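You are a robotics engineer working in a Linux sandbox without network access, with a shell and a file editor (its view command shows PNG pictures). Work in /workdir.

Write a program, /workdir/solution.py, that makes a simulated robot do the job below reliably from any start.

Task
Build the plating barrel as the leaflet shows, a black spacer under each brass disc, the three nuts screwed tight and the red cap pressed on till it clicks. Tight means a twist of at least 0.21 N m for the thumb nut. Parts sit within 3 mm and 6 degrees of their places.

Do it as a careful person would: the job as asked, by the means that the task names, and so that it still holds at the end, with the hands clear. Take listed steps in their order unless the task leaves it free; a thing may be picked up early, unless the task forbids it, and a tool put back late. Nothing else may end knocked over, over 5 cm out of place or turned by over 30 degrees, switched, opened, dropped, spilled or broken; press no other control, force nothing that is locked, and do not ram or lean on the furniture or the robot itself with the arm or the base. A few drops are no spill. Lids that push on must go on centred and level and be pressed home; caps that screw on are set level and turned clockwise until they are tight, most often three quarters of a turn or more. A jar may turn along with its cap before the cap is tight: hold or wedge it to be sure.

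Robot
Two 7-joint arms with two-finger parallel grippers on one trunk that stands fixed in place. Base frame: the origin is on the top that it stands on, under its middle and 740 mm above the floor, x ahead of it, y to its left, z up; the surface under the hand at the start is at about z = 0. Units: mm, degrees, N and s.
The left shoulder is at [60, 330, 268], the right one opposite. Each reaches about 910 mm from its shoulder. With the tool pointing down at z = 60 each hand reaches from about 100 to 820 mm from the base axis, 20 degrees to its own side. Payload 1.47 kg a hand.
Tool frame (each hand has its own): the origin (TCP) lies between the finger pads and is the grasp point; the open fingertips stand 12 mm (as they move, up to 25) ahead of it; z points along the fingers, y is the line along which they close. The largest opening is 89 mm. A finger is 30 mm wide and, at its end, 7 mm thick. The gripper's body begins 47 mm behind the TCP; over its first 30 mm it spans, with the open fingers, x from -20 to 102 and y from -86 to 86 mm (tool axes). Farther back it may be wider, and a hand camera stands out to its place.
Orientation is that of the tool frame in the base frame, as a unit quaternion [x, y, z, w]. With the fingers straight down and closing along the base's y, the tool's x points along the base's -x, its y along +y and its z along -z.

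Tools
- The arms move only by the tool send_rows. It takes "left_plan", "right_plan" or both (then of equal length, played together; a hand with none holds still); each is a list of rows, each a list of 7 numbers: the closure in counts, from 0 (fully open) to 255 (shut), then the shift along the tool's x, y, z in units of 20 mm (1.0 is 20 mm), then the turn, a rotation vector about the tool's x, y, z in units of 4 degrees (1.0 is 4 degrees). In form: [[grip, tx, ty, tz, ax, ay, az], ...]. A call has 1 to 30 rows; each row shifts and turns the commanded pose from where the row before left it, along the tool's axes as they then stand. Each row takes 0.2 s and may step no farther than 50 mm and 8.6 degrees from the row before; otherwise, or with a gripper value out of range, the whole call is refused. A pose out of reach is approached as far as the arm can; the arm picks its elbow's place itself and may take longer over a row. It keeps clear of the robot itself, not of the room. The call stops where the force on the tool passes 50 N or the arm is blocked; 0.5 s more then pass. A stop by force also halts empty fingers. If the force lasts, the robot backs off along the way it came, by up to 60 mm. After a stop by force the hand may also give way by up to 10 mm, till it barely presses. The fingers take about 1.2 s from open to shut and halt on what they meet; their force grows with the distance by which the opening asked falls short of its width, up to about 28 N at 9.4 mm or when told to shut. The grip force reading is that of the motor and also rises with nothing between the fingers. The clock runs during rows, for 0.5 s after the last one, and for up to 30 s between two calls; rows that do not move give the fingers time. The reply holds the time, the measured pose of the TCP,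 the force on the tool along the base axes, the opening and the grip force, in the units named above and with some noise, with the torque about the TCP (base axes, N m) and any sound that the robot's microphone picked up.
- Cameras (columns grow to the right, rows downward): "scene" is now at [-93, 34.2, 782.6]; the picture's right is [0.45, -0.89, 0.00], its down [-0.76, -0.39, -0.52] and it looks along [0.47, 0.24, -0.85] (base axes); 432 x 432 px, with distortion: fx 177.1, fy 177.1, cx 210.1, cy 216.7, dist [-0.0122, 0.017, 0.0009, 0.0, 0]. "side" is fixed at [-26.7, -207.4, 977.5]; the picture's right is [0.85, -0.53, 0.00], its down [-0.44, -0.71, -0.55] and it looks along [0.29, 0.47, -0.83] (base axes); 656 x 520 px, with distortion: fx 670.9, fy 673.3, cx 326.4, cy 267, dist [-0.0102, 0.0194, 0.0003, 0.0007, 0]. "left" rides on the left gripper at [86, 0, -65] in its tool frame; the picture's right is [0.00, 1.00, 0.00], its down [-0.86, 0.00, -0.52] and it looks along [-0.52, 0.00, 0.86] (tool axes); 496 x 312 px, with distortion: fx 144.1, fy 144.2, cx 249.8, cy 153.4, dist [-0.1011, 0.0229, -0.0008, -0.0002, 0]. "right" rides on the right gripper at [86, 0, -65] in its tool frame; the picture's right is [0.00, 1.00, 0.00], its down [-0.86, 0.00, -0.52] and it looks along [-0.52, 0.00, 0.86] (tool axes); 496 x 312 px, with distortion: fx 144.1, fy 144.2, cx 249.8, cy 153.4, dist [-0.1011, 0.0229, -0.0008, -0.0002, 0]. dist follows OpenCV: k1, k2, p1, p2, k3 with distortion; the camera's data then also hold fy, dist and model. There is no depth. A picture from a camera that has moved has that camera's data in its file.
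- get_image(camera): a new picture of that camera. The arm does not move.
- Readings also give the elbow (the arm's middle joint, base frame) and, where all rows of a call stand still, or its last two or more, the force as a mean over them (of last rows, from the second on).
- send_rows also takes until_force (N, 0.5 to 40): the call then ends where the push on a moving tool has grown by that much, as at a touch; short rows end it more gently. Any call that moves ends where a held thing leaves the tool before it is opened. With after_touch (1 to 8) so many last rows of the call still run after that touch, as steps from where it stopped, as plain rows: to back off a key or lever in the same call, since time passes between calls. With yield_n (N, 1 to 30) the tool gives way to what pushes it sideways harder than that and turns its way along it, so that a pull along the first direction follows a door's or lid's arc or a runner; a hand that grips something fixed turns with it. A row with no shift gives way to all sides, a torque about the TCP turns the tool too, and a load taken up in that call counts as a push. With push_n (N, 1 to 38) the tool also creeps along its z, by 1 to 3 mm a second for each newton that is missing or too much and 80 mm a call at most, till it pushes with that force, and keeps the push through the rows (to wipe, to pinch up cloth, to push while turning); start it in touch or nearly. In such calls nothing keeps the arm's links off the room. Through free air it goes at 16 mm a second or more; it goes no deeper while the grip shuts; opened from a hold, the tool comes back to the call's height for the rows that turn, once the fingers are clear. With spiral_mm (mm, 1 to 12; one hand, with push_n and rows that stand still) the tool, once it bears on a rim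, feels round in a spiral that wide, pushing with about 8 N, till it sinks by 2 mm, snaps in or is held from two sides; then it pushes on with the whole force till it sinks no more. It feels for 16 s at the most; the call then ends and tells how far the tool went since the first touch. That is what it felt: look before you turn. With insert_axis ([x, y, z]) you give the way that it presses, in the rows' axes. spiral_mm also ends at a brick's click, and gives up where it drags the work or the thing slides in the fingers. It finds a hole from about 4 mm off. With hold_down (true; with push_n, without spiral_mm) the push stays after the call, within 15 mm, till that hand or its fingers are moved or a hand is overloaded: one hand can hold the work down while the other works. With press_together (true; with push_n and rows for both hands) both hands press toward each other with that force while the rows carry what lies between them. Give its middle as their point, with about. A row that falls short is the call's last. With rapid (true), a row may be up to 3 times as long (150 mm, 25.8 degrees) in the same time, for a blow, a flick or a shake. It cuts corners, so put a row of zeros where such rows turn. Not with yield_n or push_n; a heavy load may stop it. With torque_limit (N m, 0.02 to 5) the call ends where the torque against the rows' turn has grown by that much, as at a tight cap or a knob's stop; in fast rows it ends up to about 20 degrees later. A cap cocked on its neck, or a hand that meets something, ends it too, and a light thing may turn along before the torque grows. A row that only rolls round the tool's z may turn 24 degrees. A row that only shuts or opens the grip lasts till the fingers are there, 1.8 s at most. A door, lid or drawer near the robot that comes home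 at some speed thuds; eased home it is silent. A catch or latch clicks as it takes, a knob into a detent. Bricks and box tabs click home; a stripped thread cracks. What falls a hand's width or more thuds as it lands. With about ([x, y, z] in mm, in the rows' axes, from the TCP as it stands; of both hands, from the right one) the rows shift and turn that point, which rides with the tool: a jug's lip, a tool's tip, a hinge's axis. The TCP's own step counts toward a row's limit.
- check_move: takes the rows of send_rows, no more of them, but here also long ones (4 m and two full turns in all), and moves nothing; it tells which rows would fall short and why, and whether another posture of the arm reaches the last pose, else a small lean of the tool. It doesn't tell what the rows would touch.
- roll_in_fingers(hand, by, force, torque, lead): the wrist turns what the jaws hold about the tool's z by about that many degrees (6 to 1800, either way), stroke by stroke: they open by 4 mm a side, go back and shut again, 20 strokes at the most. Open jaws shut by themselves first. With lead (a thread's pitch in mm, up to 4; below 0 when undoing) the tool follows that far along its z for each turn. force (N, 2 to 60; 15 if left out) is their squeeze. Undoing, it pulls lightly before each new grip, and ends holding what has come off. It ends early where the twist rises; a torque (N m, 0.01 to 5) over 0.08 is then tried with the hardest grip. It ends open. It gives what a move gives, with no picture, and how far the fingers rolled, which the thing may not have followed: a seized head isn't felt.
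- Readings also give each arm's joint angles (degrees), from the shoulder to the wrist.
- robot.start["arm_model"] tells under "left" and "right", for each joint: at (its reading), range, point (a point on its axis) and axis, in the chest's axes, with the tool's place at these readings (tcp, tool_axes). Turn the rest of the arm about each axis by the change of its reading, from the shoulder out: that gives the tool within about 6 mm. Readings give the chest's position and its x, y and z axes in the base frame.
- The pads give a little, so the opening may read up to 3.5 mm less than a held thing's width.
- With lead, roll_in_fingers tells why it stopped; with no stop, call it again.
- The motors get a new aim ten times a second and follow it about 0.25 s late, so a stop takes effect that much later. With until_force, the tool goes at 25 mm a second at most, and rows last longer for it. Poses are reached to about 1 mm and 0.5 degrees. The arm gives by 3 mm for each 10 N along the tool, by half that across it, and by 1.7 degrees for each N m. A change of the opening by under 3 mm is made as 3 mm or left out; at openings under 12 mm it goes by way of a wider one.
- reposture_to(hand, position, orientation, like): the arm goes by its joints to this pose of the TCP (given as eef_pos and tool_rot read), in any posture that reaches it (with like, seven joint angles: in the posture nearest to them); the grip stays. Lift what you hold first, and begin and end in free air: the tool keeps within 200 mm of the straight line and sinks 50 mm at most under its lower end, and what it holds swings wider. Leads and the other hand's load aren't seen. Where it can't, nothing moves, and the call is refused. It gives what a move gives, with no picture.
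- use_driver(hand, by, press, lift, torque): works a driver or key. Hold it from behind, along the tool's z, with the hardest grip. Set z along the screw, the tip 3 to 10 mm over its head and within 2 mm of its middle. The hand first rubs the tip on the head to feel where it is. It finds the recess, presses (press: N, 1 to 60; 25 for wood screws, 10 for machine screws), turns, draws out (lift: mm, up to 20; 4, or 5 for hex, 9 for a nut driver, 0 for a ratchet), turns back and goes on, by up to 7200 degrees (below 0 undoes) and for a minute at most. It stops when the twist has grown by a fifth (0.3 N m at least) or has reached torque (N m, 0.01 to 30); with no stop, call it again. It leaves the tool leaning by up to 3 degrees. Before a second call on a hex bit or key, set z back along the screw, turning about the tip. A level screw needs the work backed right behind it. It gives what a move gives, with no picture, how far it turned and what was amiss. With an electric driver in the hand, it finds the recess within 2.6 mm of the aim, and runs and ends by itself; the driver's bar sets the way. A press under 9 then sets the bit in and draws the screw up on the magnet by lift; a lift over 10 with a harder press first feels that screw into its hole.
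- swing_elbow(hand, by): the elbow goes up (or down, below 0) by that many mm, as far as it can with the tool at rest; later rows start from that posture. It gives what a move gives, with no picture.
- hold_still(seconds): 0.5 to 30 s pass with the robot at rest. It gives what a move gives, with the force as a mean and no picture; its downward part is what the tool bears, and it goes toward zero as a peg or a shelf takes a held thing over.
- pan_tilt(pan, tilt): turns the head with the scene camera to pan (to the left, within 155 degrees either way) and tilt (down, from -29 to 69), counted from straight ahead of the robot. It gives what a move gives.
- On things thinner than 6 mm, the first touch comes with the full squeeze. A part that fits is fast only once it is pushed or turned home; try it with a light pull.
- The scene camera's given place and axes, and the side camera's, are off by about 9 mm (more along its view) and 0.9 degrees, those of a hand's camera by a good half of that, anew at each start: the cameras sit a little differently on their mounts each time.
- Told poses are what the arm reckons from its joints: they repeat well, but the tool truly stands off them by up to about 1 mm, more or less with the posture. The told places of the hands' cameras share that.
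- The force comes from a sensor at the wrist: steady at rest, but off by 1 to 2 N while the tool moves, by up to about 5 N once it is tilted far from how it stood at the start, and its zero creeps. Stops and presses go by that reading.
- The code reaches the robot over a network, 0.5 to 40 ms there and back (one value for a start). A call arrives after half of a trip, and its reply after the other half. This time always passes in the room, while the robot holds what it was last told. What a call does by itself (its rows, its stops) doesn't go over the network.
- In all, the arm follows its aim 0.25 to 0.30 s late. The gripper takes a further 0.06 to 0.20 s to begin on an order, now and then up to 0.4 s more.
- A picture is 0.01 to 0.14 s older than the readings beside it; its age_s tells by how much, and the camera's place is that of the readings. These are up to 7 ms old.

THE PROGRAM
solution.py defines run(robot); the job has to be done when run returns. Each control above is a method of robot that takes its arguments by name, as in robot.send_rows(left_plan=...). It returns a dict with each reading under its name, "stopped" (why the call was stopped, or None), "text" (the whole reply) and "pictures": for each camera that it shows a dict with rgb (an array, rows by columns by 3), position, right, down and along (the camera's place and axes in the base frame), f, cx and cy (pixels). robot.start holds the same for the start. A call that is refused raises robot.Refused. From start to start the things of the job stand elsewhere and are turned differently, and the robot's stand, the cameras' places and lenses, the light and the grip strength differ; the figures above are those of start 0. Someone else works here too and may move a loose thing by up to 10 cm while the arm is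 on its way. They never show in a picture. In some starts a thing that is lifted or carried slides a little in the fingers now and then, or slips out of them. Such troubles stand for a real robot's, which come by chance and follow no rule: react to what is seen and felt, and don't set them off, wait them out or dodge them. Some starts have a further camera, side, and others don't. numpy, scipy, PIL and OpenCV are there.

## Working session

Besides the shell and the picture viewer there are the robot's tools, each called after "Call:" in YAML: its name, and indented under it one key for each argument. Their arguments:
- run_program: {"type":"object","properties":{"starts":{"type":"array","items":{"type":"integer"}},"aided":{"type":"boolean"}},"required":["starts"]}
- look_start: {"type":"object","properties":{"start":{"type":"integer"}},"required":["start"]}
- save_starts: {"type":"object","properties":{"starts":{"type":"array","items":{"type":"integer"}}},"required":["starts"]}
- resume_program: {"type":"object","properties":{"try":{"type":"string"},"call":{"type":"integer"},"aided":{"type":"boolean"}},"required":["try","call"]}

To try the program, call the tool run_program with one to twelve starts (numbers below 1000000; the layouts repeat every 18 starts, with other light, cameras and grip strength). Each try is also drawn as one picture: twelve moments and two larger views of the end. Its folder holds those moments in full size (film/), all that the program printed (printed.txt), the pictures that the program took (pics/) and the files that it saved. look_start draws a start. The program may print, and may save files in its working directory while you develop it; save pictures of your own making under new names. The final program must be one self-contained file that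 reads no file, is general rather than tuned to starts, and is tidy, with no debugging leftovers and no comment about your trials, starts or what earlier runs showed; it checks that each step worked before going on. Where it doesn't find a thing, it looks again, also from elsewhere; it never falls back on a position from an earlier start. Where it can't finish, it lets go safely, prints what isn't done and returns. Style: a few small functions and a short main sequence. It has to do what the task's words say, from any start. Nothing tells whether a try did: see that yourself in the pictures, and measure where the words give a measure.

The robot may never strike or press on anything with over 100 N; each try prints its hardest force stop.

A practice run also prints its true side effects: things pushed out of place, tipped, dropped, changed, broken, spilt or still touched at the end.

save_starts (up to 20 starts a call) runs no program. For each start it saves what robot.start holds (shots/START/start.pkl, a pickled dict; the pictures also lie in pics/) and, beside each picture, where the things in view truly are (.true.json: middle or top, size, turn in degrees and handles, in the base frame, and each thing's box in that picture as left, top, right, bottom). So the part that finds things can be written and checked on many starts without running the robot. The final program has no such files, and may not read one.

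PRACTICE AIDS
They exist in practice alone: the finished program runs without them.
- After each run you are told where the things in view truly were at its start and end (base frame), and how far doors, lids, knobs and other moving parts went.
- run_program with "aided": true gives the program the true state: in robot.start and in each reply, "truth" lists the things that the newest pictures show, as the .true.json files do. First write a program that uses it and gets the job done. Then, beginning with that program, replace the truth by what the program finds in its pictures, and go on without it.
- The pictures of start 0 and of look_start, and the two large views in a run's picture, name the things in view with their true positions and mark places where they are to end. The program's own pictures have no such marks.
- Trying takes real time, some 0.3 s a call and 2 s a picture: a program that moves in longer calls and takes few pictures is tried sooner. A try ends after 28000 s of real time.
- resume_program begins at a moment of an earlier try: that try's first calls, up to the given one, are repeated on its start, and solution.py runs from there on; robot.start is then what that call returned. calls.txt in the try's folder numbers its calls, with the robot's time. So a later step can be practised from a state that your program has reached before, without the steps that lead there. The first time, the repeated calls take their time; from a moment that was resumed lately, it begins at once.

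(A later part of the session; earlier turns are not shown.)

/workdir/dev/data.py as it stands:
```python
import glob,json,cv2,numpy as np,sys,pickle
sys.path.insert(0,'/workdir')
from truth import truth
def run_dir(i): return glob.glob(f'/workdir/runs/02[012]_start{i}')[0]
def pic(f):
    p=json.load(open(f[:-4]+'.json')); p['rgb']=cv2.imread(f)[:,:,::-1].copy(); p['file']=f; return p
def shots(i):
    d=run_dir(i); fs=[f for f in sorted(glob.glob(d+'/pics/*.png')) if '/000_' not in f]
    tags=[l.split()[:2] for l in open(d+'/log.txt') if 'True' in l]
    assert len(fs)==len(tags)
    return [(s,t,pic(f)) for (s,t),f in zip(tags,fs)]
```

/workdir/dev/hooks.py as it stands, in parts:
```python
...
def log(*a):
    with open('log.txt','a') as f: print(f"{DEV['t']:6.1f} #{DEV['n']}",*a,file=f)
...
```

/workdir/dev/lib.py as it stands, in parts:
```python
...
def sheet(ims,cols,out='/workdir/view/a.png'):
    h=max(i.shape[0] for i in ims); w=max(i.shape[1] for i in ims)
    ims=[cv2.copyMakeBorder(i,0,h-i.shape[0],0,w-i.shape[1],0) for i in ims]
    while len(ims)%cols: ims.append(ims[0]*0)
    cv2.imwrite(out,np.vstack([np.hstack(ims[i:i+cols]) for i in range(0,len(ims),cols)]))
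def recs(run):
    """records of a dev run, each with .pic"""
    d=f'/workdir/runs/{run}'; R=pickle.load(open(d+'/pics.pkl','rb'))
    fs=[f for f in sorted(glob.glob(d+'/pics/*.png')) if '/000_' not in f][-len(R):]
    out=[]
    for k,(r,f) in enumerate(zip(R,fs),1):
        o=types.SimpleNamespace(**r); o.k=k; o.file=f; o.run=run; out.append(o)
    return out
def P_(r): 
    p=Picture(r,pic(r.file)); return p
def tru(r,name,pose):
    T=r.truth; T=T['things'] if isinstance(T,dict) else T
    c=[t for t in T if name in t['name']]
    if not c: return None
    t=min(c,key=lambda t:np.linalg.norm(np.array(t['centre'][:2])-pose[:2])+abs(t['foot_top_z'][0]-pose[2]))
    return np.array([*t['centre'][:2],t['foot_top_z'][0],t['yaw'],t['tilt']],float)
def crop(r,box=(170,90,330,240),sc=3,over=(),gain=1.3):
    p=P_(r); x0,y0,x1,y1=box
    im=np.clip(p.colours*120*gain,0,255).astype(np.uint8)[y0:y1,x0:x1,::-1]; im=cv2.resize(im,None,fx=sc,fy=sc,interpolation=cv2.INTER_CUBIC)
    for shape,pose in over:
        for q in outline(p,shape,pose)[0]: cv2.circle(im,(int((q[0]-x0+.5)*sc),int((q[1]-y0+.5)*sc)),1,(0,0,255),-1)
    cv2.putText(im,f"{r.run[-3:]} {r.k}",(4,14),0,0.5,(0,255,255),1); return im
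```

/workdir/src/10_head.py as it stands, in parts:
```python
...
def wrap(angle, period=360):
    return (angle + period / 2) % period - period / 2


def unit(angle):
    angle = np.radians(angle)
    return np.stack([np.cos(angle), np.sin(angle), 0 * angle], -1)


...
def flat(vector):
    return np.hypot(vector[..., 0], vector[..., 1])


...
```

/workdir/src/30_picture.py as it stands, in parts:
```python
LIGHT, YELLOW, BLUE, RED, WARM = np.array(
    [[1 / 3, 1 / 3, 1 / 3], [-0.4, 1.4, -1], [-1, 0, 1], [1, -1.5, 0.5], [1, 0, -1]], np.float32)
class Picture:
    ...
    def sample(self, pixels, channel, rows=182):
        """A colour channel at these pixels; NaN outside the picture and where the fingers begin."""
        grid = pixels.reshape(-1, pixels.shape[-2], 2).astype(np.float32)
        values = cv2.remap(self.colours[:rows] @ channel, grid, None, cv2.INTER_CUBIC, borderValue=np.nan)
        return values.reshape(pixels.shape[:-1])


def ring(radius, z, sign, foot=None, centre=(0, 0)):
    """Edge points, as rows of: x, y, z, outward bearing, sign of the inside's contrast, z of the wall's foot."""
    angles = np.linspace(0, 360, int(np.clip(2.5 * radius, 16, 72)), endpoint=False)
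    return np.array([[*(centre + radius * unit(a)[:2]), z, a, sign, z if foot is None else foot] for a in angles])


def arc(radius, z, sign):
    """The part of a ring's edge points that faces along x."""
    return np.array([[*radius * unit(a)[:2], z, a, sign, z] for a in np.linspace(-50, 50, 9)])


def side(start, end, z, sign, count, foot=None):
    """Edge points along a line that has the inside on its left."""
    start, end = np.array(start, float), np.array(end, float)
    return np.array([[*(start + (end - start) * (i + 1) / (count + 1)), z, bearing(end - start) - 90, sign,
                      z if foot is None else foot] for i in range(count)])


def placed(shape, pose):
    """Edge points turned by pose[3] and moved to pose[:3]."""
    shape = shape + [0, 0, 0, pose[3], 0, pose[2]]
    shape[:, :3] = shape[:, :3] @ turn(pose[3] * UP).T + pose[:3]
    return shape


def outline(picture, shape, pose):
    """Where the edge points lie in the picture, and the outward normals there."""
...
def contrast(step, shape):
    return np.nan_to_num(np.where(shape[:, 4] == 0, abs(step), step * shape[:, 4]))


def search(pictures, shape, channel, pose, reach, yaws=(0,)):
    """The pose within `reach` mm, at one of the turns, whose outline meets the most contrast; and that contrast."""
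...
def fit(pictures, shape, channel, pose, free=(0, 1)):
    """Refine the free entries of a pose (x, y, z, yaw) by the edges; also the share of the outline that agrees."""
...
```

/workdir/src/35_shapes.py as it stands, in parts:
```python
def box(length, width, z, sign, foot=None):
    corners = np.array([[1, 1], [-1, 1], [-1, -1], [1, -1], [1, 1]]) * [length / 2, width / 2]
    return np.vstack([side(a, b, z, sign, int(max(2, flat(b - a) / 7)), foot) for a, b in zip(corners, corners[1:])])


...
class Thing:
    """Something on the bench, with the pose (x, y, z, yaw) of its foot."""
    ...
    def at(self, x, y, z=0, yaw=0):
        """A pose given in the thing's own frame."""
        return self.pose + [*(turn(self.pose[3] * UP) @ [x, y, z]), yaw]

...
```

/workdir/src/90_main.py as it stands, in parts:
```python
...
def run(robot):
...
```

Call:
run_program:
  starts: [5,13,2,7]
  aided: true

```text
start 5: the program ran to its end; ended at 543 s after 402 calls; force stops 0; side effects: none; picture: runs/024_start5/film.png
truly, at the start (base frame, mm): barrel gear wheel middle [259.0, 144.0, 65.0], turned 44.0 degrees; punched panel middle [196.0, 330.0, 53.0], turned -90.0 degrees; punched panel middle [230.0, 330.0, 53.0], turned -90.0 degrees; punched panel middle [264.0, 330.0, 53.0], turned -90.0 degrees; punched panel middle [298.0, 330.0, 53.0], turned -90.0 degrees; punched panel middle [332.0, 330.0, 53.0], turned -90.0 degrees; punched panel middle [366.0, 330.0, 53.0], turned -90.0 degrees; contact rod middle [366.0, -42.0, 74.0], turned -88.0 degrees; spacer middle [437.0, -52.0, 8.0], turned 141.0 degrees; contact disc middle [406.0, 229.0, 4.0], turned 97.0 degrees; spacer middle [244.0, -104.0, 26.0], turned -88.0 degrees; contact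 disc middle [144.0, -7.0, 4.0], turned -28.0 degrees; spacer middle [247.0, -160.0, 26.0], turned -88.0 degrees; contact disc middle [309.0, -157.0, 22.0], turned -88.0 degrees; end plate middle [331.0, 494.0, 12.0], turned 36.0 degrees; bearing bush middle [417.0, 104.0, 11.0], turned 130.0 degrees
truly, at the end (base frame, mm): barrel gear wheel middle [260.0, 144.0, 65.0], turned 44.0 degrees; punched panel middle [195.0, 330.0, 53.0], turned -90.0 degrees; punched panel middle [224.0, 181.0, 61.0], turned -136.0 degrees; punched panel middle [209.0, 130.0, 61.0], turned 104.0 degrees; punched panel middle [245.0, 94.0, 61.0], turned 164.0 degrees; punched panel middle [331.0, 329.0, 53.0], turned -90.0 degrees; punched panel middle [296.0, 107.0, 61.0], turned -136.0 degrees; contact rod middle [260.0, 143.0, 82.0], turned -76.0 degrees; spacer middle [260.0, 143.0, 86.0], turned 111.0 degrees; contact disc middle [259.0, 143.0, 74.0], turned 65.0 degrees; spacer middle [260.0, 144.0, 62.0], turned -76.0 degrees; contact disc middle [260.0, 143.0, 50.0], turned 3.0 degrees; spacer middle [260.0, 144.0, 38.0], turned -36.0 degrees; contact disc middle [260.0, 143.0, 98.0], turned -88.0 degrees; end plate middle [331.0, 494.0, 12.0], turned 36.0 degrees; bearing bush middle [417.0, 104.0, 11.0], turned 130.0 degrees
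Stopped because the panel is nowhere to be seen. Not done: panel 5, panel 6, end plate, nut 1, nut 2, nut 3, bush, cap.

start 13: the program ran to its end; ended at 613 s after 474 calls; force stops 0; side effects: pb nut0 is still touched; picture: runs/024_start13/film.png
truly, at the start (base frame, mm): barrel gear wheel middle [211.0, -166.0, 65.0], turned 89.0 degrees; punched panel middle [136.0, 39.0, 53.0], turned -110.0 degrees; punched panel middle [168.0, 27.0, 53.0], turned -110.0 degrees; punched panel middle [200.0, 16.0, 53.0], turned -110.0 degrees; punched panel middle [232.0, 4.0, 53.0], turned -110.0 degrees; punched panel middle [264.0, -8.0, 53.0], turned -110.0 degrees; punched panel middle [296.0, -19.0, 53.0], turned -110.0 degrees; contact rod middle [360.0, -334.0, 74.0], turned -92.0 degrees; spacer middle [407.0, -62.0, 8.0], turned 72.0 degrees; contact disc middle [145.0, -489.0, 4.0], turned 87.0 degrees; spacer middle [361.0, -119.0, 8.0], turned 10.0 degrees; contact disc middle [433.0, -330.0, 4.0], turned -6.0 degrees; spacer middle [396.0, -176.0, 8.0], turned 130.0 degrees; contact disc middle [363.0, -243.0, 4.0], turned 14.0 degrees; end plate middle [465.0, 174.0, 12.0], turned -179.0 degrees; bearing bush middle [427.0, -113.0, 11.0], turned 113.0 degrees
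truly, at the end (base frame, mm): barrel gear wheel middle [212.0, -166.0, 65.0], turned 89.0 degrees; punched panel middle [238.0, -211.0, 61.0], turned -151.0 degrees; punched panel middle [186.0, -211.0, 61.0], turned 149.0 degrees; punched panel middle [160.0, -165.0, 61.0], turned -91.0 degrees; punched panel middle [264.0, -166.0, 61.0], turned -90.0 degrees; punched panel middle [238.0, -121.0, 61.0], turned 149.0 degrees; punched panel middle [186.0, -121.0, 61.0], turned -151.0 degrees; contact rod middle [212.0, -166.0, 82.0], turned -45.0 degrees; spacer middle [212.0, -166.0, 86.0], turned 41.0 degrees; contact disc middle [213.0, -166.0, 98.0], turned 175.0 degrees; spacer middle [212.0, -166.0, 62.0], turned 39.0 degrees; contact disc middle [212.0, -166.0, 74.0], turned 24.0 degrees; spacer middle [212.0, -165.0, 38.0], turned 147.0 degrees; contact disc middle [212.0, -166.0, 50.0], turned 31.0 degrees; end plate middle [212.0, -166.0, 119.0], turned 90.0 degrees; bearing bush middle [427.0, -113.0, 11.0], turned 113.0 degrees
Stopped because the nut will not go in. Not done: nut 1, nut 2, nut 3, bush, cap.

start 2: the program ran to its end; ended at 522 s after 380 calls; force stops 0; side effects: none; picture: runs/024_start2/film.png
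truly, at the start (base frame, mm): barrel gear wheel middle [308.0, 171.0, 65.0], turned -89.0 degrees; punched panel middle [230.0, 310.0, 53.0], turned -90.0 degrees; punched panel middle [264.0, 310.0, 53.0], turned -90.0 degrees; punched panel middle [298.0, 310.0, 53.0], turned -90.0 degrees; punched panel middle [332.0, 310.0, 53.0], turned -90.0 degrees; punched panel middle [366.0, 310.0, 53.0], turned -90.0 degrees; punched panel middle [400.0, 310.0, 53.0], turned -90.0 degrees; contact rod middle [387.0, -49.0, 74.0], turned -94.0 degrees; spacer middle [410.0, 58.0, 8.0], turned 163.0 degrees; contact disc middle [163.0, 238.0, 4.0], turned -114.0 degrees; spacer middle [192.0, 36.0, 8.0], turned 2.0 degrees; contact disc middle [146.0, 60.0, 4.0], turned 120.0 degrees; spacer middle [175.0, 159.0, 8.0], turned -74.0 degrees; contact disc middle [317.0, -156.0, 22.0], turned -94.0 degrees; end plate middle [328.0, 487.0, 12.0], turned 26.0 degrees; bearing bush middle [425.0, 112.0, 11.0], turned 94.0 degrees
truly, at the end (base frame, mm): barrel gear wheel middle [308.0, 171.0, 65.0], turned -89.0 degrees; punched panel middle [282.0, 216.0, 61.0], turned 31.0 degrees; punched panel middle [256.0, 170.0, 61.0], turned -89.0 degrees; punched panel middle [283.0, 126.0, 61.0], turned -29.0 degrees; punched panel middle [331.0, 314.0, 53.0], turned -88.0 degrees; punched panel middle [365.0, 315.0, 53.0], turned -88.0 degrees; punched panel middle [399.0, 318.0, 53.0], turned -88.0 degrees; contact rod middle [309.0, 171.0, 82.0], turned -72.0 degrees; spacer middle [308.0, 171.0, 62.0], turned -151.0 degrees; contact disc middle [309.0, 171.0, 74.0], turned -62.0 degrees; spacer middle [309.0, 171.0, 38.0], turned 52.0 degrees; contact disc middle [309.0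, 170.0, 98.0], turned 63.0 degrees; spacer middle [309.0, 170.0, 86.0], turned 30.0 degrees; contact disc middle [309.0, 171.0, 50.0], turned -61.0 degrees; end plate middle [328.0, 487.0, 12.0], turned 26.0 degrees; bearing bush middle [425.0, 112.0, 11.0], turned 94.0 degrees
Stopped because the panel is nowhere to be seen. Not done: panel 4, panel 5, panel 6, end plate, nut 1, nut 2, nut 3, bush, cap.

start 7: the program ran to its end; ended at 502 s after 355 calls; force stops 0; side effects: pb panel4 is still touched; picture: runs/024_start7/film.png
truly, at the start (base frame, mm): barrel gear wheel middle [194.0, 47.0, 65.0], turned 119.0 degrees; punched panel middle [244.0, 208.0, 53.0], turned -87.0 degrees; punched panel middle [278.0, 209.0, 53.0], turned -87.0 degrees; punched panel middle [312.0, 211.0, 53.0], turned -87.0 degrees; punched panel middle [345.0, 213.0, 53.0], turned -87.0 degrees; punched panel middle [379.0, 215.0, 53.0], turned -87.0 degrees; punched panel middle [413.0, 217.0, 53.0], turned -87.0 degrees; contact rod middle [363.0, -121.0, 74.0], turned -93.0 degrees; spacer middle [425.0, -156.0, 8.0], turned 99.0 degrees; contact disc middle [414.0, -18.0, 4.0], turned -111.0 degrees; spacer middle [152.0, -127.0, 8.0], turned -9.0 degrees; contact disc middle [476.0, -247.0, 4.0], turned 152.0 degrees; spacer middle [426.0, -94.0, 8.0], turned -163.0 degrees; contact disc middle [461.0, -310.0, 4.0], turned -132.0 degrees; end plate middle [364.0, 376.0, 12.0], turned 57.0 degrees; bearing bush middle [150.0, -221.0, 11.0], turned -3.0 degrees
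truly, at the end (base frame, mm): barrel gear wheel middle [191.0, 41.0, 65.0], turned 120.0 degrees; punched panel middle [192.0, 93.0, 61.0], turned 180.0 degrees; punched panel middle [146.0, 68.0, 61.0], turned -120.0 degrees; punched panel middle [146.0, 15.0, 61.0], turned -60.0 degrees; punched panel middle [191.0, -11.0, 61.0], turned 179.0 degrees; punched panel middle [164.0, -718.0, 229.0], turned 103.0 degrees; punched panel middle [413.0, 217.0, 53.0], turned -87.0 degrees; contact rod middle [191.0, 41.0, 82.0], turned -91.0 degrees; spacer middle [191.0, 41.0, 86.0], turned 175.0 degrees; contact disc middle [191.0, 41.0, 50.0], turned -128.0 degrees; spacer middle [191.0, 41.0, 38.0], turned -23.0 degrees; contact disc middle [191.0, 40.0, 98.0], turned -66.0 degrees; spacer middle [191.0, 41.0, 62.0], turned 132.0 degrees; contact disc middle [192.0, 41.0, 74.0], turned -100.0 degrees; end plate middle [364.0, 376.0, 12.0], turned 57.0 degrees; bearing bush middle [150.0, -221.0, 11.0], turned -3.0 degrees
Stopped because the panel will not go home. Not done: panel 5, panel 6, end plate, nut 1, nut 2, nut 3, bush, cap.
```

```bash
cd /workdir; cat > dev/lg.sh <<'E'
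#!/bin/bash
# usage: lg.sh run [from_time] [to_time] : compact log
awk -v t0=${2:-0} -v t1=${3:-1e9} '($1+0>=t0 && $1+0<=t1) || $1+0==0' /workdir/runs/$1/log.txt | sed -e 's/stopped in row \([0-9]*\) ([a-z]* hand): the force on the tool changed.*was asked; the c/F@\1/' -e 's/  */ /g' | cut -c1-${4:-170}
E
chmod +x dev/lg.sh; dev/lg.sh 024_start5 270 | grep -v inhand | tail -48
```

```text
 306.3 #218 locate wheel pic42 moved [-0. 0.1 -0. ] score 0.55 support 0.57 err [ 0.2 -0.4 -0.1]
 306.3 #218 confirm disc dz -1.5 support 0.52 true [259. 143. 94. -89. 0.]
 311.4 #222 hover panel l [229 330 8] h=90 lean=0 cost=3.9
 313.0 #224 locate rack pic43 moved [-0.1 -0.6 -0.3] score 0.27 support 0.49 
 317.2 #227 held panel 4.8
 321.4 #231 hover panel l [223 181 16] h=44 lean=0 cost=1.4
 322.4 #233 locate wheel pic44 moved [-0.1 0.4 -0. ] score 0.54 support 0.51 err [ 0.1 0. -0.1]
 322.4 #233 measure panel pic44 shift 0.2 score 0.29
 336.0 #242 locate wheel pic45 moved [ 0.3 -0.3 -0.2] score 0.64 support 0.58 err [ 0.4 -0.3 -0.3]
 336.0 #242 confirm panel dz -0.8 support 0.88 true [ 223. 182. 16. -136. 0.]
 339.7 #246 hover panel l [262 329 8] h=90 lean=0 cost=3.9
 341.3 #248 locate rack pic46 moved [-0.2 -0.2 -0. ] score 0.27 support 0.49 
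 345.9 #251 held panel 4.8
 351.5 #255 hover panel l [208 131 16] h=-76 lean=0 cost=0.4
 352.5 #257 locate wheel pic47 moved [0.2 0.1 0.4] score 0.48 support 0.55 err [ 0.6 -0.2 0. ]
 352.5 #257 measure panel pic47 shift 0.4 score 0.39
 365.6 #266 locate wheel pic48 moved [ 0. -0.2 -0. ] score 0.53 support 0.60 err [ 0.7 -0.4 0. ]
 365.6 #266 confirm panel dz -1.6 support 0.88 true [209. 131. 16. 104. 0.]
 370.7 #270 hover panel l [296 329 8] h=90 lean=0 cost=3.9
 372.3 #272 locate rack pic49 moved [ 1.3 0.4 -0.2] score 0.33 support 0.57 
 376.7 #275 held panel 4.8
 381.2 #279 hover panel l [245 93 16] h=-16 lean=0 cost=0.6
 382.2 #281 locate wheel pic50 moved [-0.1 -0.1 -0.1] score 0.52 support 0.56 err [ 0.6 -0.4 -0.1]
 382.2 #281 measure panel pic50 shift 1.0 score 0.35
 392.3 #286 ! l [245.6 93.7 117.8] F [-0.4 -0.1 0.7] T [-0.02, -0.06, -0.01] op 4.8 F@3 
 395.2 #290 locate wheel pic51 moved [ 0.7 -0.1 0.5] score 0.54 support 0.56 err [ 0.3 -0.6 0.4]
 395.2 #290 confirm panel dz -0.9 support 0.88 true [245. 94. 16. 164. 0.]
 399.1 #294 hover panel l [332 329 8] h=90 lean=0 cost=3.9
 400.7 #296 locate rack pic52 moved [-0.3 -0.1 0. ] score 0.39 support 0.66 
 405.3 #299 held panel 4.8
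 406.8 #300 ! l [332.2 329.1 140.1] F [-0.7 0. 0. ] T [-0.02, -0.1, -0.02] op 0.0 stopped in row 4 (left hand): the held thing left the tool; the commanded pose is now th
 408.1 #301 TROUBLE the panel is not where it should be ['fetch', 'pick', 'check', '__init__']
 445.5 #328 FOUND panel [ 46. -30. 0. 0.] true [209. 130. 16. 104. 0.]
 454.2 #333 hover panel l [365 328 8] h=90 lean=0 cost=2.5
 455.8 #335 locate rack pic66 moved [-0.4 0.4 0.1] score 0.40 support 0.70 
 460.1 #338 held panel 4.8
 464.4 #342 hover panel l [296 106 16] h=44 lean=0 cost=1.5
 465.4 #344 locate wheel pic67 moved [-0.5 0.7 -0.2] score 0.51 support 0.57 err [-0.2 0.1 0.3]
 465.4 #344 measure panel pic67 shift 0.4 score 0.38
 478.3 #353 locate wheel pic68 moved [-0. -0.7 -0. ] score 0.61 support 0.62 err [-0.2 -0.5 0.2]
 478.3 #353 confirm panel dz -0.6 support 0.75 true [ 296. 107. 16. -136. 0.]
 484.4 #358 refused reposture_to it found no way there; nothing moved
 488.7 #362 refused reposture_to it found no way there; nothing moved
 491.2 #365 hover panel l [195 330 8] h=90 lean=0 cost=8.7
 492.8 #367 locate rack pic69 moved [-0.1 -0.6 -0. ] score 0.39 support 0.63 
 498.7 #372 TROUBLE the panel is not where it should be ['fit_panel', 'fetch', 'pick', '__init__']
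 536.7 #400 TROUBLE the panel is nowhere to be seen ['run', 'persist', 'g', 'find_again']
 542.6 #402 end cpu 47.918141392
```

```bash
cd /workdir && dev/lg.sh 024_start2 380 | grep -v inhand | tail -22; echo; dev/lg.sh 024_start7 290 | grep -E "!|TROUB|measure|inhand|hover"| tail -40
```

```text
 418.3 #301 held panel 4.7
 422.5 #305 hover panel l [256 170 16] h=-89 lean=0 cost=0.8
 423.4 #307 locate wheel pic53 moved [ 0.7 -0.1 0.1] score 0.41 support 0.43 err [1.2 0.1 0.2]
 423.4 #307 measure panel pic53 shift 0.6 score 0.39
 433.5 #312 ! l [256.8 171.5 116.5] F [-0.6 -0.8 0.5] T [0.09, 0.04, -0.04] op 4.7 F@3 
 437.2 #316 locate wheel pic54 moved [-0.1 0.6 -0.1] score 0.46 support 0.46 err [1.1 0.7 0.1]
 437.2 #316 confirm panel dz -1.4 support 0.58 true [256. 170. 16. -89. 0.]
 440.9 #320 hover panel l [297 313 8] h=-87 lean=0 cost=3.8
 442.5 #322 locate rack pic55 moved [-0.4 -0.3 0.2] score 0.30 support 0.49 
 447.0 #325 held panel 4.7
 452.3 #329 hover panel l [283 126 16] h=-29 lean=0 cost=0.2
 453.3 #331 locate wheel pic56 moved [-0.8 -0.8 0.3] score 0.38 support 0.40 err [ 0.3 -0.1 0.4]
 453.3 #331 measure panel pic56 shift 1.0 score 0.25
 466.2 #340 locate wheel pic57 moved [0.5 0.4 0.2] score 0.43 support 0.45 err [0.7 0.3 0.5]
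 466.2 #340 confirm panel dz -1.0 support 0.69 true [283. 126. 16. -29. 0.]
 470.8 #344 hover panel l [331 315 8] h=-87 lean=0 cost=3.8
 472.4 #346 locate rack pic58 moved [-0.3 -0.3 -0.7] score 0.35 support 0.55 
 476.9 #349 held panel 4.7
 478.6 #350 ! l [331.4 315.2 138.7] F [ 0.2 -0.9 0. ] T [0.14, 0.03, -0.01] op 0.0 stopped in row 4 (left hand): the held thing left the tool; the commanded pose is now t
 479.9 #351 TROUBLE the panel is not where it should be ['fetch', 'pick', 'check', '__init__']
 515.4 #378 TROUBLE the panel is nowhere to be seen ['run', 'persist', 'g', 'find_again']
 521.5 #380 end cpu 53.634638923

 293.8 #200 hover disc r [ 478 -246 0] h=75 lean=0 cost=1.1
 304.7 #207 ! r [ 475.7 -249. 290.7] F [ 0. -0.2 -0.5] T [0.06, 0.03, -0.01] op 2.4 stopped in row 6 (right hand): the held thing left the tool; the commanded pose is now
 304.7 #207 TROUBLE the disc is not where it should be ['fetch', 'pick', 'check', '__init__']
 318.9 #216 hover disc r [ 476 -240 0] h=75 lean=0 cost=1.0
 330.6 #225 hover disc r [193 46 94] h=74 lean=0 cost=0.1
 331.9 #227 inhand disc true-est(tool) [ 0. -0. 0.7] tilt 180.0 op 35.5
 331.9 #227 measure disc pic45 shift -0.4 score 0.10
 347.7 #240 hover panel r [243 207 8] h=93 lean=0 cost=3.5
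 360.0 #249 hover panel r [194 98 15] h=-1 lean=0 cost=1.2
 361.9 #251 inhand panel true-est(tool) [ 1.1 -0.6 0. ] tilt 0.0 op 4.8
 361.9 #251 measure panel pic48 shift 0.2 score 0.33
 380.5 #264 hover panel r [278 207 8] h=93 lean=0 cost=3.9
 390.8 #273 hover panel r [148 73 16] h=59 lean=0 cost=0.3
 391.9 #275 inhand panel true-est(tool) [1.3 0.2 0. ] tilt 0.0 op 4.8
 391.9 #275 measure panel pic51 shift -0.0 score 0.27
 402.0 #280 ! r [148.5 73.3 116.5] F [-0.4 -0.6 -0.6] T [0.04, 0.0, 0.01] op 4.8 stopped in row 3 (right hand): the force on the tool changed by as much as was asked; the
 409.3 #288 hover panel r [311 209 8] h=93 lean=0 cost=4.3
 421.6 #297 hover panel r [148 21 16] h=119 lean=0 cost=0.7
 422.6 #299 inhand panel true-est(tool) [ 1.8 -0.5 -0.2] tilt 0.0 op 4.8
 422.6 #299 measure panel pic54 shift 0.6 score 0.31
 440.9 #312 hover panel r [345 211 8] h=93 lean=0 cost=4.8
 453.3 #321 hover panel r [193 -4 16] h=-1 lean=0 cost=1.1
 454.3 #323 inhand panel true-est(tool) [ 0.3 0.8 -0.3] tilt 0.0 op 4.8
 454.3 #323 measure panel pic57 shift 0.4 score 0.33
 473.9 #336 hover panel r [378 214 8] h=93 lean=0 cost=5.3
 485.3 #345 hover panel r [238 19 16] h=60 lean=0 cost=0.0
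 486.3 #347 inhand panel true-est(tool) [ 0.4 -0.3 5.6] tilt 1.0 op 4.8
 486.3 #347 measure panel pic60 shift 1.6 score 0.34
 495.3 #351 ! r [236.1 15.6 121.9] F [ 0.7 2. -0.3] T [0.35, -0.13, -0.1] op 5.3 stopped in row 17 (right hand): the force on the tool changed by as much as was asked; th
 496.6 #352 ! r [235.8 15.2 121.9] F [0. 2.5 0.2] T [0.13, -0.06, -0.06] op 5.3 stopped in row 4 (right hand): the force on the tool changed by as much as was asked; the 
 496.6 #352 TROUBLE the panel will not go home ['run', 'persist', 'fit_panel', 'seat']
```

```bash
cd /workdir && dev/lg.sh 024_start13 470 | tail -42; grep -h confirm runs/024*/log.txt | awk '{print $4,$6,$8}' | sort | awk '{a[$1]=a[$1]" "$2"/"$3} END{for(k in a)print k,a[k]}'
```

```text
 470.7 #358 locate wheel pic61 moved [-0.2 -0.7 0. ] score 0.59 support 0.65 err [-0.5 -0.2 0.2]
 470.7 #358 confirm panel dz 0.0 support 0.89 true [ 238. -121. 16. 149. 0.]
 475.6 #362 hover panel r [293 -20 8] h=70 lean=0 cost=0.3
 477.2 #364 locate rack pic62 moved [ 1.4 0.2 -0.1] score 0.49 support 0.66 
 481.8 #367 held panel 5.3
 486.2 #371 hover panel r [ 186 -120 16] h=29 lean=0 cost=0.5
 487.1 #373 inhand panel true-est(tool) [ 1. 0.2 -0.4] tilt 0.0 op 4.8
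 487.1 #373 locate wheel pic63 moved [-0.4 0.1 0.3] score 0.54 support 0.66 err [-0.9 -0.1 0.6]
 487.1 #373 measure panel pic63 shift 0.6 score 0.23
 499.9 #382 locate wheel pic64 moved [ 0.4 -0.4 -0.4] score 0.58 support 0.61 err [-0.5 -0.5 0.2]
 499.9 #382 confirm panel dz -1.1 support 0.88 true [ 186. -121. 16. -151. 0.]
 511.3 #388 hover plate l [ 211 -166 107] h=-91 lean=0 cost=1.3
 513.3 #390 locate wheel pic65 moved [0.8 0.1 0.4] score 0.49 support 0.55 err [ 0.3 -0.5 0.6]
 517.6 #394 hover plate l [465 175 0] h=0 lean=0 cost=0.3
 519.6 #396 locate plate pic66 moved [-0.2 -0.8 0.5] score 0.53 support 0.59 err [-0.2 0.2 -0.5]
 524.2 #399 held plate 37.9
 529.1 #403 hover plate l [ 212 -166 107] h=-90 lean=0 cost=0.3
 530.5 #405 inhand plate true-est(tool) [-0.6 0.5 0.5] tilt 0.0 op 37.9
 530.5 #405 measure plate pic67 shift -0.4 score 0.15
 540.1 #414 locate wheel pic68 moved [ 0.3 -0.5 -0.4] score 0.49 support 0.55 err [ 0.5 -1. 0.2]
 540.1 #414 confirm plate dz -0.5 support 0.38 true [ 212. -166. 107. 90. 0.]
 550.4 #420 hover nut r [ 228 -498 18] h=-45 lean=0 cost=1.0
 552.6 #422 locate nut pic69 moved [2.3 1. 0. ] score 0.84 support 0.46 
 557.1 #425 held nut 30.0
 562.9 #429 hover nut r [ 159 -135 117] h=59 lean=0 cost=0.1
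 564.1 #431 locate wheel pic70 moved [-1. 1.2 -0.2] score 0.37 support 0.43 err [-0.5 0.3 -0. ]
 564.1 #431 measure nut pic70 shift -4.8 score 0.09
 568.6 #434 ! r [ 161.5 -129.5 159.1] F [ 0.3 -0.6 1.1] T [0.04, 0.05, 0.01] op 30.0 stopped in row 5 (right hand): the force on the tool changed by as much as was asked;
 571.6 #437 ! r [ 162.1 -128.1 159.3] F [ 0.2 -0.8 1.2] T [0.06, 0.05, 0.01] op 30.0 stopped in row 5 (right hand): the force on the tool changed by as much as was asked;
 574.8 #440 ! r [ 161.6 -130.5 159.1] F [ 0. -0.3 0.9] T [0.03, 0.04, 0.01] op 30.0 stopped in row 5 (right hand): the force on the tool changed by as much as was asked; 
 578.1 #443 ! r [ 162.4 -130.3 159.2] F [ 0.1 -0.8 1.1] T [0.06, 0.04, 0.02] op 30.0 stopped in row 6 (right hand): the force on the tool changed by as much as was asked;
 581.1 #446 ! r [ 160.6 -128.6 159.2] F [-0.1 -0.8 1.1] T [0.06, 0.01, 0.02] op 30.0 stopped in row 4 (right hand): the force on the tool changed by as much as was asked;
 584.2 #449 ! r [ 162.8 -127.5 159.2] F [ 0.2 -0.8 1. ] T [0.06, 0.03, 0.02] op 30.0 stopped in row 4 (right hand): the force on the tool changed by as much as was asked;
 587.4 #452 ! r [ 160.5 -131.5 159.2] F [ 0.1 -0.6 1.2] T [0.04, 0.04, 0.0] op 30.0 stopped in row 5 (right hand): the force on the tool changed by as much as was asked; 
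 590.6 #455 ! r [ 163.6 -128.6 159.4] F [ 0.1 -0.8 1.1] T [0.06, 0.05, 0.02] op 30.0 stopped in row 5 (right hand): the force on the tool changed by as much as was asked;
 593.7 #458 ! r [ 159.4 -130.7 159.1] F [ 0.2 -0.6 1. ] T [0.05, 0.03, 0.0] op 30.0 stopped in row 4 (right hand): the force on the tool changed by as much as was asked; 
 597.2 #461 ! r [ 161.4 -127.7 159.1] F [ 0.2 -0.9 1.2] T [0.07, 0.04, 0.01] op 30.0 stopped in row 6 (right hand): the force on the tool changed by as much as was asked;
 600.5 #464 ! r [ 162.5 -131.6 159.2] F [ 0.2 -0.8 1.3] T [0.06, 0.04, 0.01] op 30.0 stopped in row 5 (right hand): the force on the tool changed by as much as was asked;
 603.6 #467 ! r [ 163.9 -130.5 159.3] F [ 0.1 -0.7 1.2] T [0.05, 0.05, 0.01] op 30.0 stopped in row 5 (right hand): the force on the tool changed by as much as was asked;
 606.8 #470 ! r [ 159.2 -128.3 159.3] F [ 0.2 -0.7 1.1] T [0.05, 0.03, 0.0] op 30.0 stopped in row 5 (right hand): the force on the tool changed by as much as was asked; 
 607.6 #471 TROUBLE the nut will not go in ['run', 'persist', 'fit_nut', 'enter']
 613.1 #474 end cpu 45.013909723
spacer  -0.3/0.71 -1.7/0.49 0.3/0.88 0.5/0.44 0.6/0.56 0.7/0.83 1.6/0.75 1.7/0.67 2.1/0.82 2.1/0.85 2.2/0.77 2.2/0.78
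rod  -0.1/0.82 0.7/0.70 1.4/0.65 1.7/0.60
plate  -0.5/0.38
panel  -0.4/0.81 -0.6/0.75 -0.6/0.88 -0.7/0.88 -0.7/0.88 -0.8/0.88 -0.9/0.56 -0.9/0.88 -0.9/0.88 -1.0/0.69 -1.1/0.88 -1.4/0.58 -1.5/0.88 -1.6/0.88 -1.6/0.88 -1.6/0.88 0.0/0.89
disc  -0.2/0.76 -0.3/0.63 -1.5/0.52 0.6/0.69 0.7/0.48 1.0/0.56 1.2/0.50 1.3/0.79 1.5/0.55 2.3/0.62 2.4/0.58 2.5/0.55
```

```bash
cd /workdir && mv(){ awk -v t0=$2 -v t1=$3 '$1+0>=t0 && $1+0<=t1' runs/$1/moves.txt | sed -e 's/stopped in row \([0-9]*\) ([a-z]* hand):/@\1/' -e 's/  */ /g' -e "s/{'until_force': \([0-9]*\)}/uf\1/"| cut -c1-150; echo; }; mv 024_start5 376 380; mv 024_start5 400 409; mv 024_start5 491 500; mv 024_start2 472 481;  mv 024_start7 296 306; mv 024_start7 478 497; dev/lg.sh 024_start2 | grep -E "rack|!|TROU"
```

```text
 376.7 #275 send l [296.8 329.3 109.3] F [-0.3 -0.1 0.1] T [0.01, -0.05, -0.02] op 4.8 
 378.1 #276 send l [296.9 329.6 139.9] F [-0.3 0.1 -0.1] T [-0.03, -0.04, -0.02] op 4.8 
 379.4 #277 send l [296.7 330. 289.4] F [-0.3 0. 0.2] T [0.0, -0.05, -0.03] op 4.8 

 400.7 #295 send l [332.8 329.5 162.9] F [-0.3 -0.4 -0.2] T [0.03, -0.03, -0.01] op 18.8 
 402.0 #297 send l [332.1 329.2 139.4] F [-0.3 0.1 0.5] T [-0.05, -0.05, -0.01] op 18.8 
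 403.9 #298 send l [332.1 329.1 109.9] F [-0.2 -0.1 0.2] T [-0.01, -0.03, -0.01] op 18.8 uf6 
 405.3 #299 send l [332.1 329.2 109.7] F [-0.3 -0.1 0.2] T [-0.01, -0.04, -0.01] op 4.8 
 406.8 #300 send l [332.2 329.1 140.1] F [-0.7 0. 0. ] T [-0.02, -0.1, -0.02] op 0.0 @4 the held thing left the tool; the commanded pose is now the me
 408.1 #301 send l [332. 329.2 290.4] F [-0.3 -0.1 0.3] T [0.02, -0.03, -0.02] op 0.0 

 491.2 #364 repo l [195.3 330.4 290.2] F [-0.4 -0.1 0.3] T [-0.02, -0.07, -0.02] op 18.8 
 492.8 #366 send l [195.2 329.9 163.1] F [-0.2 0.7 -0.2] T [-0.11, -0.02, -0.02] op 18.8 
 494.1 #368 send l [195.7 329.6 140.5] F [-0.4 0.5 0.3] T [-0.09, -0.05, 0.0] op 18.8 
 495.0 #369 send l [195.7 330.3 135.4] F [0.1 0.3 0.4] T [-0.07, 0.0, -0.01] op 18.8 uf6 
 496.2 #370 send l [195.7 330.3 135.3] F [0.1 0.2 0.3] T [-0.06, 0.02, -0.01] op 0.0 
 497.3 #371 send l [195.7 330.3 135.3] F [0. 0.1 0.4] T [-0.03, 0.0, -0.01] op 18.8 
 498.7 #372 send l [196. 330.1 165.1] F [-0.2 0.4 0.3] T [-0.08, -0.04, -0.01] op 18.8 

 472.4 #345 send l [331.5 315.1 163.7] F [ 0.2 -1. 0. ] T [0.14, 0.04, 0.0] op 18.7 
 473.6 #347 send l [330.6 314.8 139.6] F [ 0. -0.6 0.4] T [0.08, 0.0, -0.01] op 18.7 
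 475.6 #348 send l [330.9 315.1 108.8] F [ 0.2 -0.8 0.5] T [0.11, 0.04, -0.02] op 18.7 uf6 
 476.9 #349 send l [330.9 315.1 108.7] F [ 0.1 -0.7 -0.1] T [0.1, 0.02, -0.02] op 4.7 
 478.6 #350 send l [331.4 315.2 138.7] F [ 0.2 -0.9 0. ] T [0.14, 0.03, -0.01] op 0.0 @4 the held thing left the tool; the commanded pose is now the m
 479.9 #351 send l [331.6 315.9 289.7] F [ 0. -0.7 -0.1] T [0.1, 0.01, -0.01] op 0.0 

 296.6 #201 send r [ 478. -246.8 80.5] F [ 0.1 -0.7 -0.3] T [0.1, 0.04, -0.01] op 49.7 
 297.9 #203 send r [ 475.8 -248.7 56.5] F [-0.5 -0.4 -0.4] T [0.08, -0.03, 0.0] op 49.7 
 299.9 #204 send r [ 475.4 -248.8 25.3] F [ 0.2 -0.5 -0.7] T [0.09, 0.04, 0.0] op 49.7 uf6 
 301.3 #205 send r [ 475.6 -248.8 25.4] F [-0.3 -0.6 -0.1] T [0.09, 0.03, 0.0] op 35.5 
 302.7 #206 send r [ 474.9 -249.2 55.6] F [ 0.3 -0.3 -1. ] T [0.06, 0.07, -0.02] op 35.5 
 304.7 #207 send r [ 475.7 -249. 290.7] F [ 0. -0.2 -0.5] T [0.06, 0.03, -0.01] op 2.4 @6 the held thing left the tool; the commanded pose is now the 

 478.9 #340 send r [379.8 213.3 108.8] F [ 0.2 -0.3 -0.5] T [0.05, 0.05, 0.0] op 18.7 uf6 
 480.3 #341 send r [379.8 213.2 108.7] F [ 0. 0. -0.5] T [0.01, 0.03, 0.01] op 4.8 
 481.7 #342 send r [379.7 212.9 139.3] F [-0.1 0.2 -0.6] T [-0.02, 0.01, -0.01] op 4.8 
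 483.2 #343 send r [379.5 213.8 290. ] F [-0.4 -0.2 -0.4] T [0.05, -0.04, 0.01] op 4.8 
 485.3 #344 repo r [237.4 19. 289.8] F [ 0.2 -0.3 -0.4] T [0.06, 0.05, -0.01] op 4.8 
 486.3 #346 send r [238. 18.9 255.3] F [-0.2 -0.2 -0.5] T [0.05, -0.01, 0.0] op 4.8 
 487.7 #348 send r [237.4 17.5 223. ] F [ 0.4 0.1 -0.8] T [0.06, 0.0, -0.01] op 4.8 
 489.3 #349 send r [237.4 17.6 211.1] F [ 0. 0.2 -0.3] T [0.04, -0.01, -0.01] op 4.8 uf4 
 491.1 #350 send r [237.1 18.6 204. ] F [1.4 2.3 0.4] T [0.28, -0.19, 0.01] op 4.8 uf4 
 495.3 #351 send r [236.1 15.6 121.9] F [ 0.7 2. -0.3] T [0.35, -0.13, -0.1] op 5.3 uf8 @17 the force on the tool changed by as much as was asked; the
 496.6 #352 send r [235.8 15.2 121.9] F [0. 2.5 0.2] T [0.13, -0.06, -0.06] op 5.3 uf5 @4 the force on the tool changed by as much as was asked; the c

 68.0 #47 survey wheel[308 171 0 91] tray[ 320 -126 0 264] rack[314 308 0 90] plate[328 488 0 88] leaflet[472 138 0 1] leaflet[ 436 -564 0 0] rod[390 -48 9 264] cap[ 378 
 166.0 #108 TROUBLE the disc is not where it should be ['thread', 'fetch', 'pick', '__init__']
 381.8 #274 locate rack pic49 moved [0.2 9.6 4.2] score 0.19 support 0.28 
 413.9 #298 locate rack pic52 moved [ 0.4 -2.8 -1. ] score 0.25 support 0.44 
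 433.5 #312 ! l [256.8 171.5 116.5] F [-0.6 -0.8 0.5] T [0.09, 0.04, -0.04] op 4.7 F@3 
 442.5 #322 locate rack pic55 moved [-0.4 -0.3 0.2] score 0.30 support 0.49 
 472.4 #346 locate rack pic58 moved [-0.3 -0.3 -0.7] score 0.35 support 0.55 
 478.6 #350 ! l [331.4 315.2 138.7] F [ 0.2 -0.9 0. ] T [0.14, 0.03, -0.01] op 0.0 stopped in row 4 (left hand): the held thing left the tool; the commanded pose is now t
 479.9 #351 TROUBLE the panel is not where it should be ['fetch', 'pick', 'check', '__init__']
 515.4 #378 TROUBLE the panel is nowhere to be seen ['run', 'persist', 'g', 'find_again']
```

```bash
cd /workdir/dev && grep -h "left the tool" ../runs/024*/moves.txt | cut -c150-; ./lg.sh 024_start2 150 185 | grep -vE "inhand"; cat > t23.py <<'E'
from lib import *
R=recs('024_start2'); r=R[48]; th=[Thing(*x) for x in r.things]; rack=[t for t in th if t.name=='rack'][0]
ims=[crop(r,(60,0,440,240),2,[(box(70,216,30,1,0),rack.pose)])]
R=recs('024_start13'); ims+=[crop(R[66],(60,0,440,240),2), crop(R[68],(200,90,300,150),7),crop(R[69],(190,110,310,210),5)]
sheet(ims,2)
E
python3 t23.py
```

```text
he commanded pose is now the measured o 
the commanded pose is now the measured o 
l; the commanded pose is now the measured  thud
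 152.1 #97 locate wheel pic27 moved [ 0.6 -0.1 -0.4] score 0.39 support 0.41 err [ 1.2 -0.3 0.1]
 152.1 #97 confirm spacer dz 0.5 support 0.44 true [308. 171. 30. 52. 0.]
 156.5 #101 hover disc l [148 62 0] h=-75 lean=0 cost=0.1
 158.6 #103 locate disc pic28 moved [-2.4 -0.4 0. ] score 0.50 support 0.43 err [-0.4 1.6 0. ]
 166.0 #108 TROUBLE the disc is not where it should be ['thread', 'fetch', 'pick', '__init__']
 176.2 #115 FOUND disc [88. 32. 0. 0.] true [ 86. 32. 0. 121. 0.]
 181.8 #118 hover disc l [ 316 -156 18] h=-60 lean=0 cost=0.3
 183.7 #120 locate disc pic32 moved [0.3 0.5 0. ] score 0.52 support 0.67 err [ -0.7 0.5 -26. ]
```

View /workdir/view/a.png

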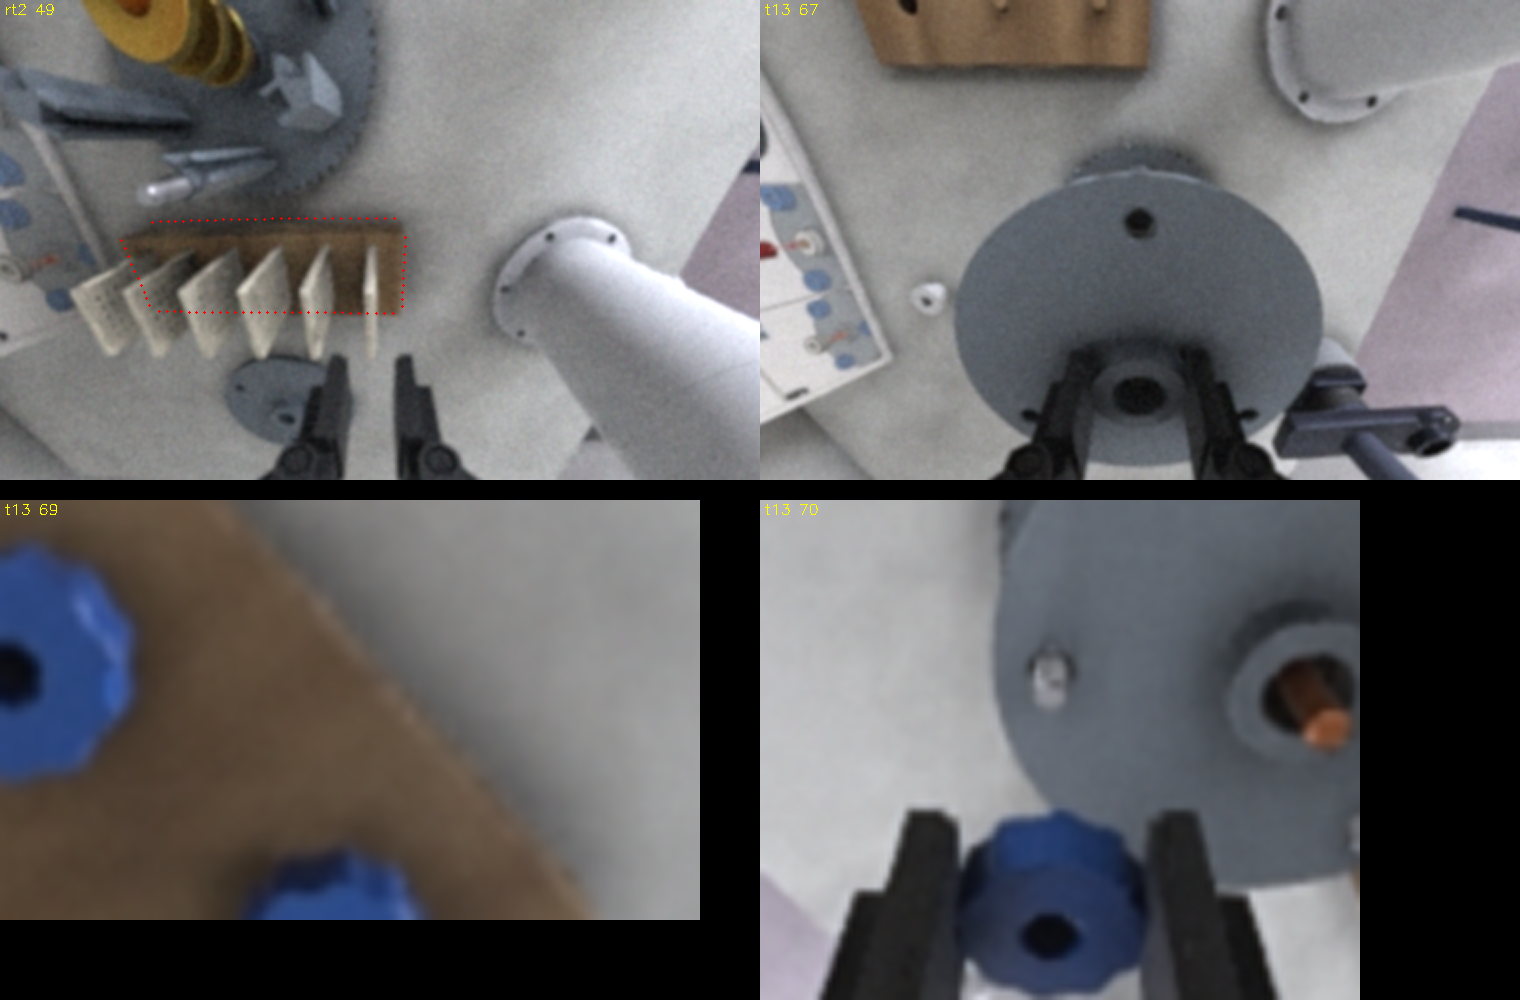

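```bash
cd /workdir/dev && cat > t24.py <<'E'
from lib import *
FOOT=side((24,-2),(24,2),22,1,3)
for run in('023_start5','023_start13','024_start5','024_start13','024_start2','024_start7'):
    first=None
    for r in recs(run):
        if 'pick' not in r.tag or r.hold or abs(r.pos[2]-164)>3: continue
        th=[Thing(*x) for x in r.things]; rack=[t for t in th if t.name=='rack'][0]
        if first is None: first=rack.pose.copy()
        p=P_(r); ys=[(t.pose-rack.pose)[:3]@unit(rack.pose[3]+90) for t in th if t.name=='panel' and t.pose[2]==8]
        if run[-1]!='2': rack.pose=first.copy()
        back=180*(r.rot[:,0]@unit(rack.pose[3])<0)
        one=np.vstack([side((-20,-2.5),(20,-2.5),90,1,3),side((20,2.5),(-20,2.5),90,1,3),FOOT])
        sh=np.vstack([placed(one,[0,y,8,back]) for y in ys])
        pose,sc=search([p],sh,LIGHT,rack.pose,8,(-3,-1.5,0,1.5,3)); pose,su=fit([p],sh,LIGHT,pose,(0,1,3)); rack.pose=pose
        q=min([rack.at(0,y,8) for y in ys],key=lambda q:flat(q-np.r_[r.pos,0])); t=tru(r,'panel',q)
        print(run,r.k,len(ys),f"sc {sc:.2f} su {su:.2f}",((q[:3]-t[:3])@r.rot)[:2],f"{wrap(q[3]-t[3],180):.1f}")
r=recs('024_start13')[69]; p=P_(r); name,pose,_=r.hold
for sh in (ring(4.5,16,-1),ring(4,16,-1),arc(14,5,1),arc(14,16,1)*[-1,1,1,-1,1,1]+[0,0,0,180,0,0]):
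    xs=np.arange(-10,10.01,.25); sc=[]
    for x in xs:
        px,n=outline(p,sh,pose+[*(r.rot[:,0]*x),0]); sc.append(contrast(p.sample(px-.7*n,BLUE,230)-p.sample(px+.7*n,BLUE,230),sh).mean())
    print(xs[np.argmax(sc)],max(sc))
E
python3 t24.py
```

```text
023_start5 49 6 sc 0.65 su 0.75 [ 9.33 -0.08] -0.1
023_start13 49 6 sc 0.59 su 0.80 [-3.39 -0.92] -0.3
024_start5 43 6 sc 0.54 su 0.79 [-1.08 -0.64] -0.7
024_start5 46 5 sc 0.59 su 0.84 [-2.13 -0.63] -0.7
024_start5 49 4 sc 0.61 su 0.75 [-2.31  0.17] 0.4
024_start5 52 3 sc 0.59 su 0.75 [9.68 0.25] -0.3
024_start5 66 2 sc 0.57 su 0.68 [0.39 0.15] -2.9
024_start5 69 2 sc 0.32 su 0.43 [10.02  0.24] -2.5
024_start13 47 6 sc 0.58 su 0.75 [ 8.41 -0.41] 0.2
024_start13 50 5 sc 0.52 su 0.78 [-4.91 -0.83] 1.0
024_start13 53 4 sc 0.50 su 0.76 [-0.43 -0.31] -1.3
024_start13 56 3 sc 0.70 su 0.76 [-8.99 -0.74] 1.9
024_start13 59 2 sc 0.74 su 0.89 [ 9.27 -1.15] -0.2
024_start13 62 1 sc 0.77 su 1.00 [-0.89 -0.76] 0.4
024_start2 49 6 sc 0.54 su 0.60 [ 8.68 -0.12] -0.4
024_start2 52 5 sc 0.49 su 0.62 [-0.44 -0.04] 1.1
024_start2 55 4 sc 0.52 su 0.65 [ 8.74 -0.22] -0.1
024_start2 58 3 sc 0.62 su 0.91 [9.39 0.59] 0.5
024_start7 47 6 sc 0.52 su 0.70 [ 5.61 -0.21] 0.4
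024_start7 50 5 sc 0.53 su 0.57 [10.   -0.51] 0.8
024_start7 53 4 sc 0.62 su 0.79 [9.31 0.34] -0.8
024_start7 56 3 sc 0.64 su 0.77 [7.23 0.28] 1.1
024_start7 59 2 sc 0.59 su 0.68 [7.48 0.29] 0.5
-1.25 0.09315009927377105
-1.0 0.0998512061778456
-0.75 0.11377731876240836
-1.5 0.07863716863923603
```

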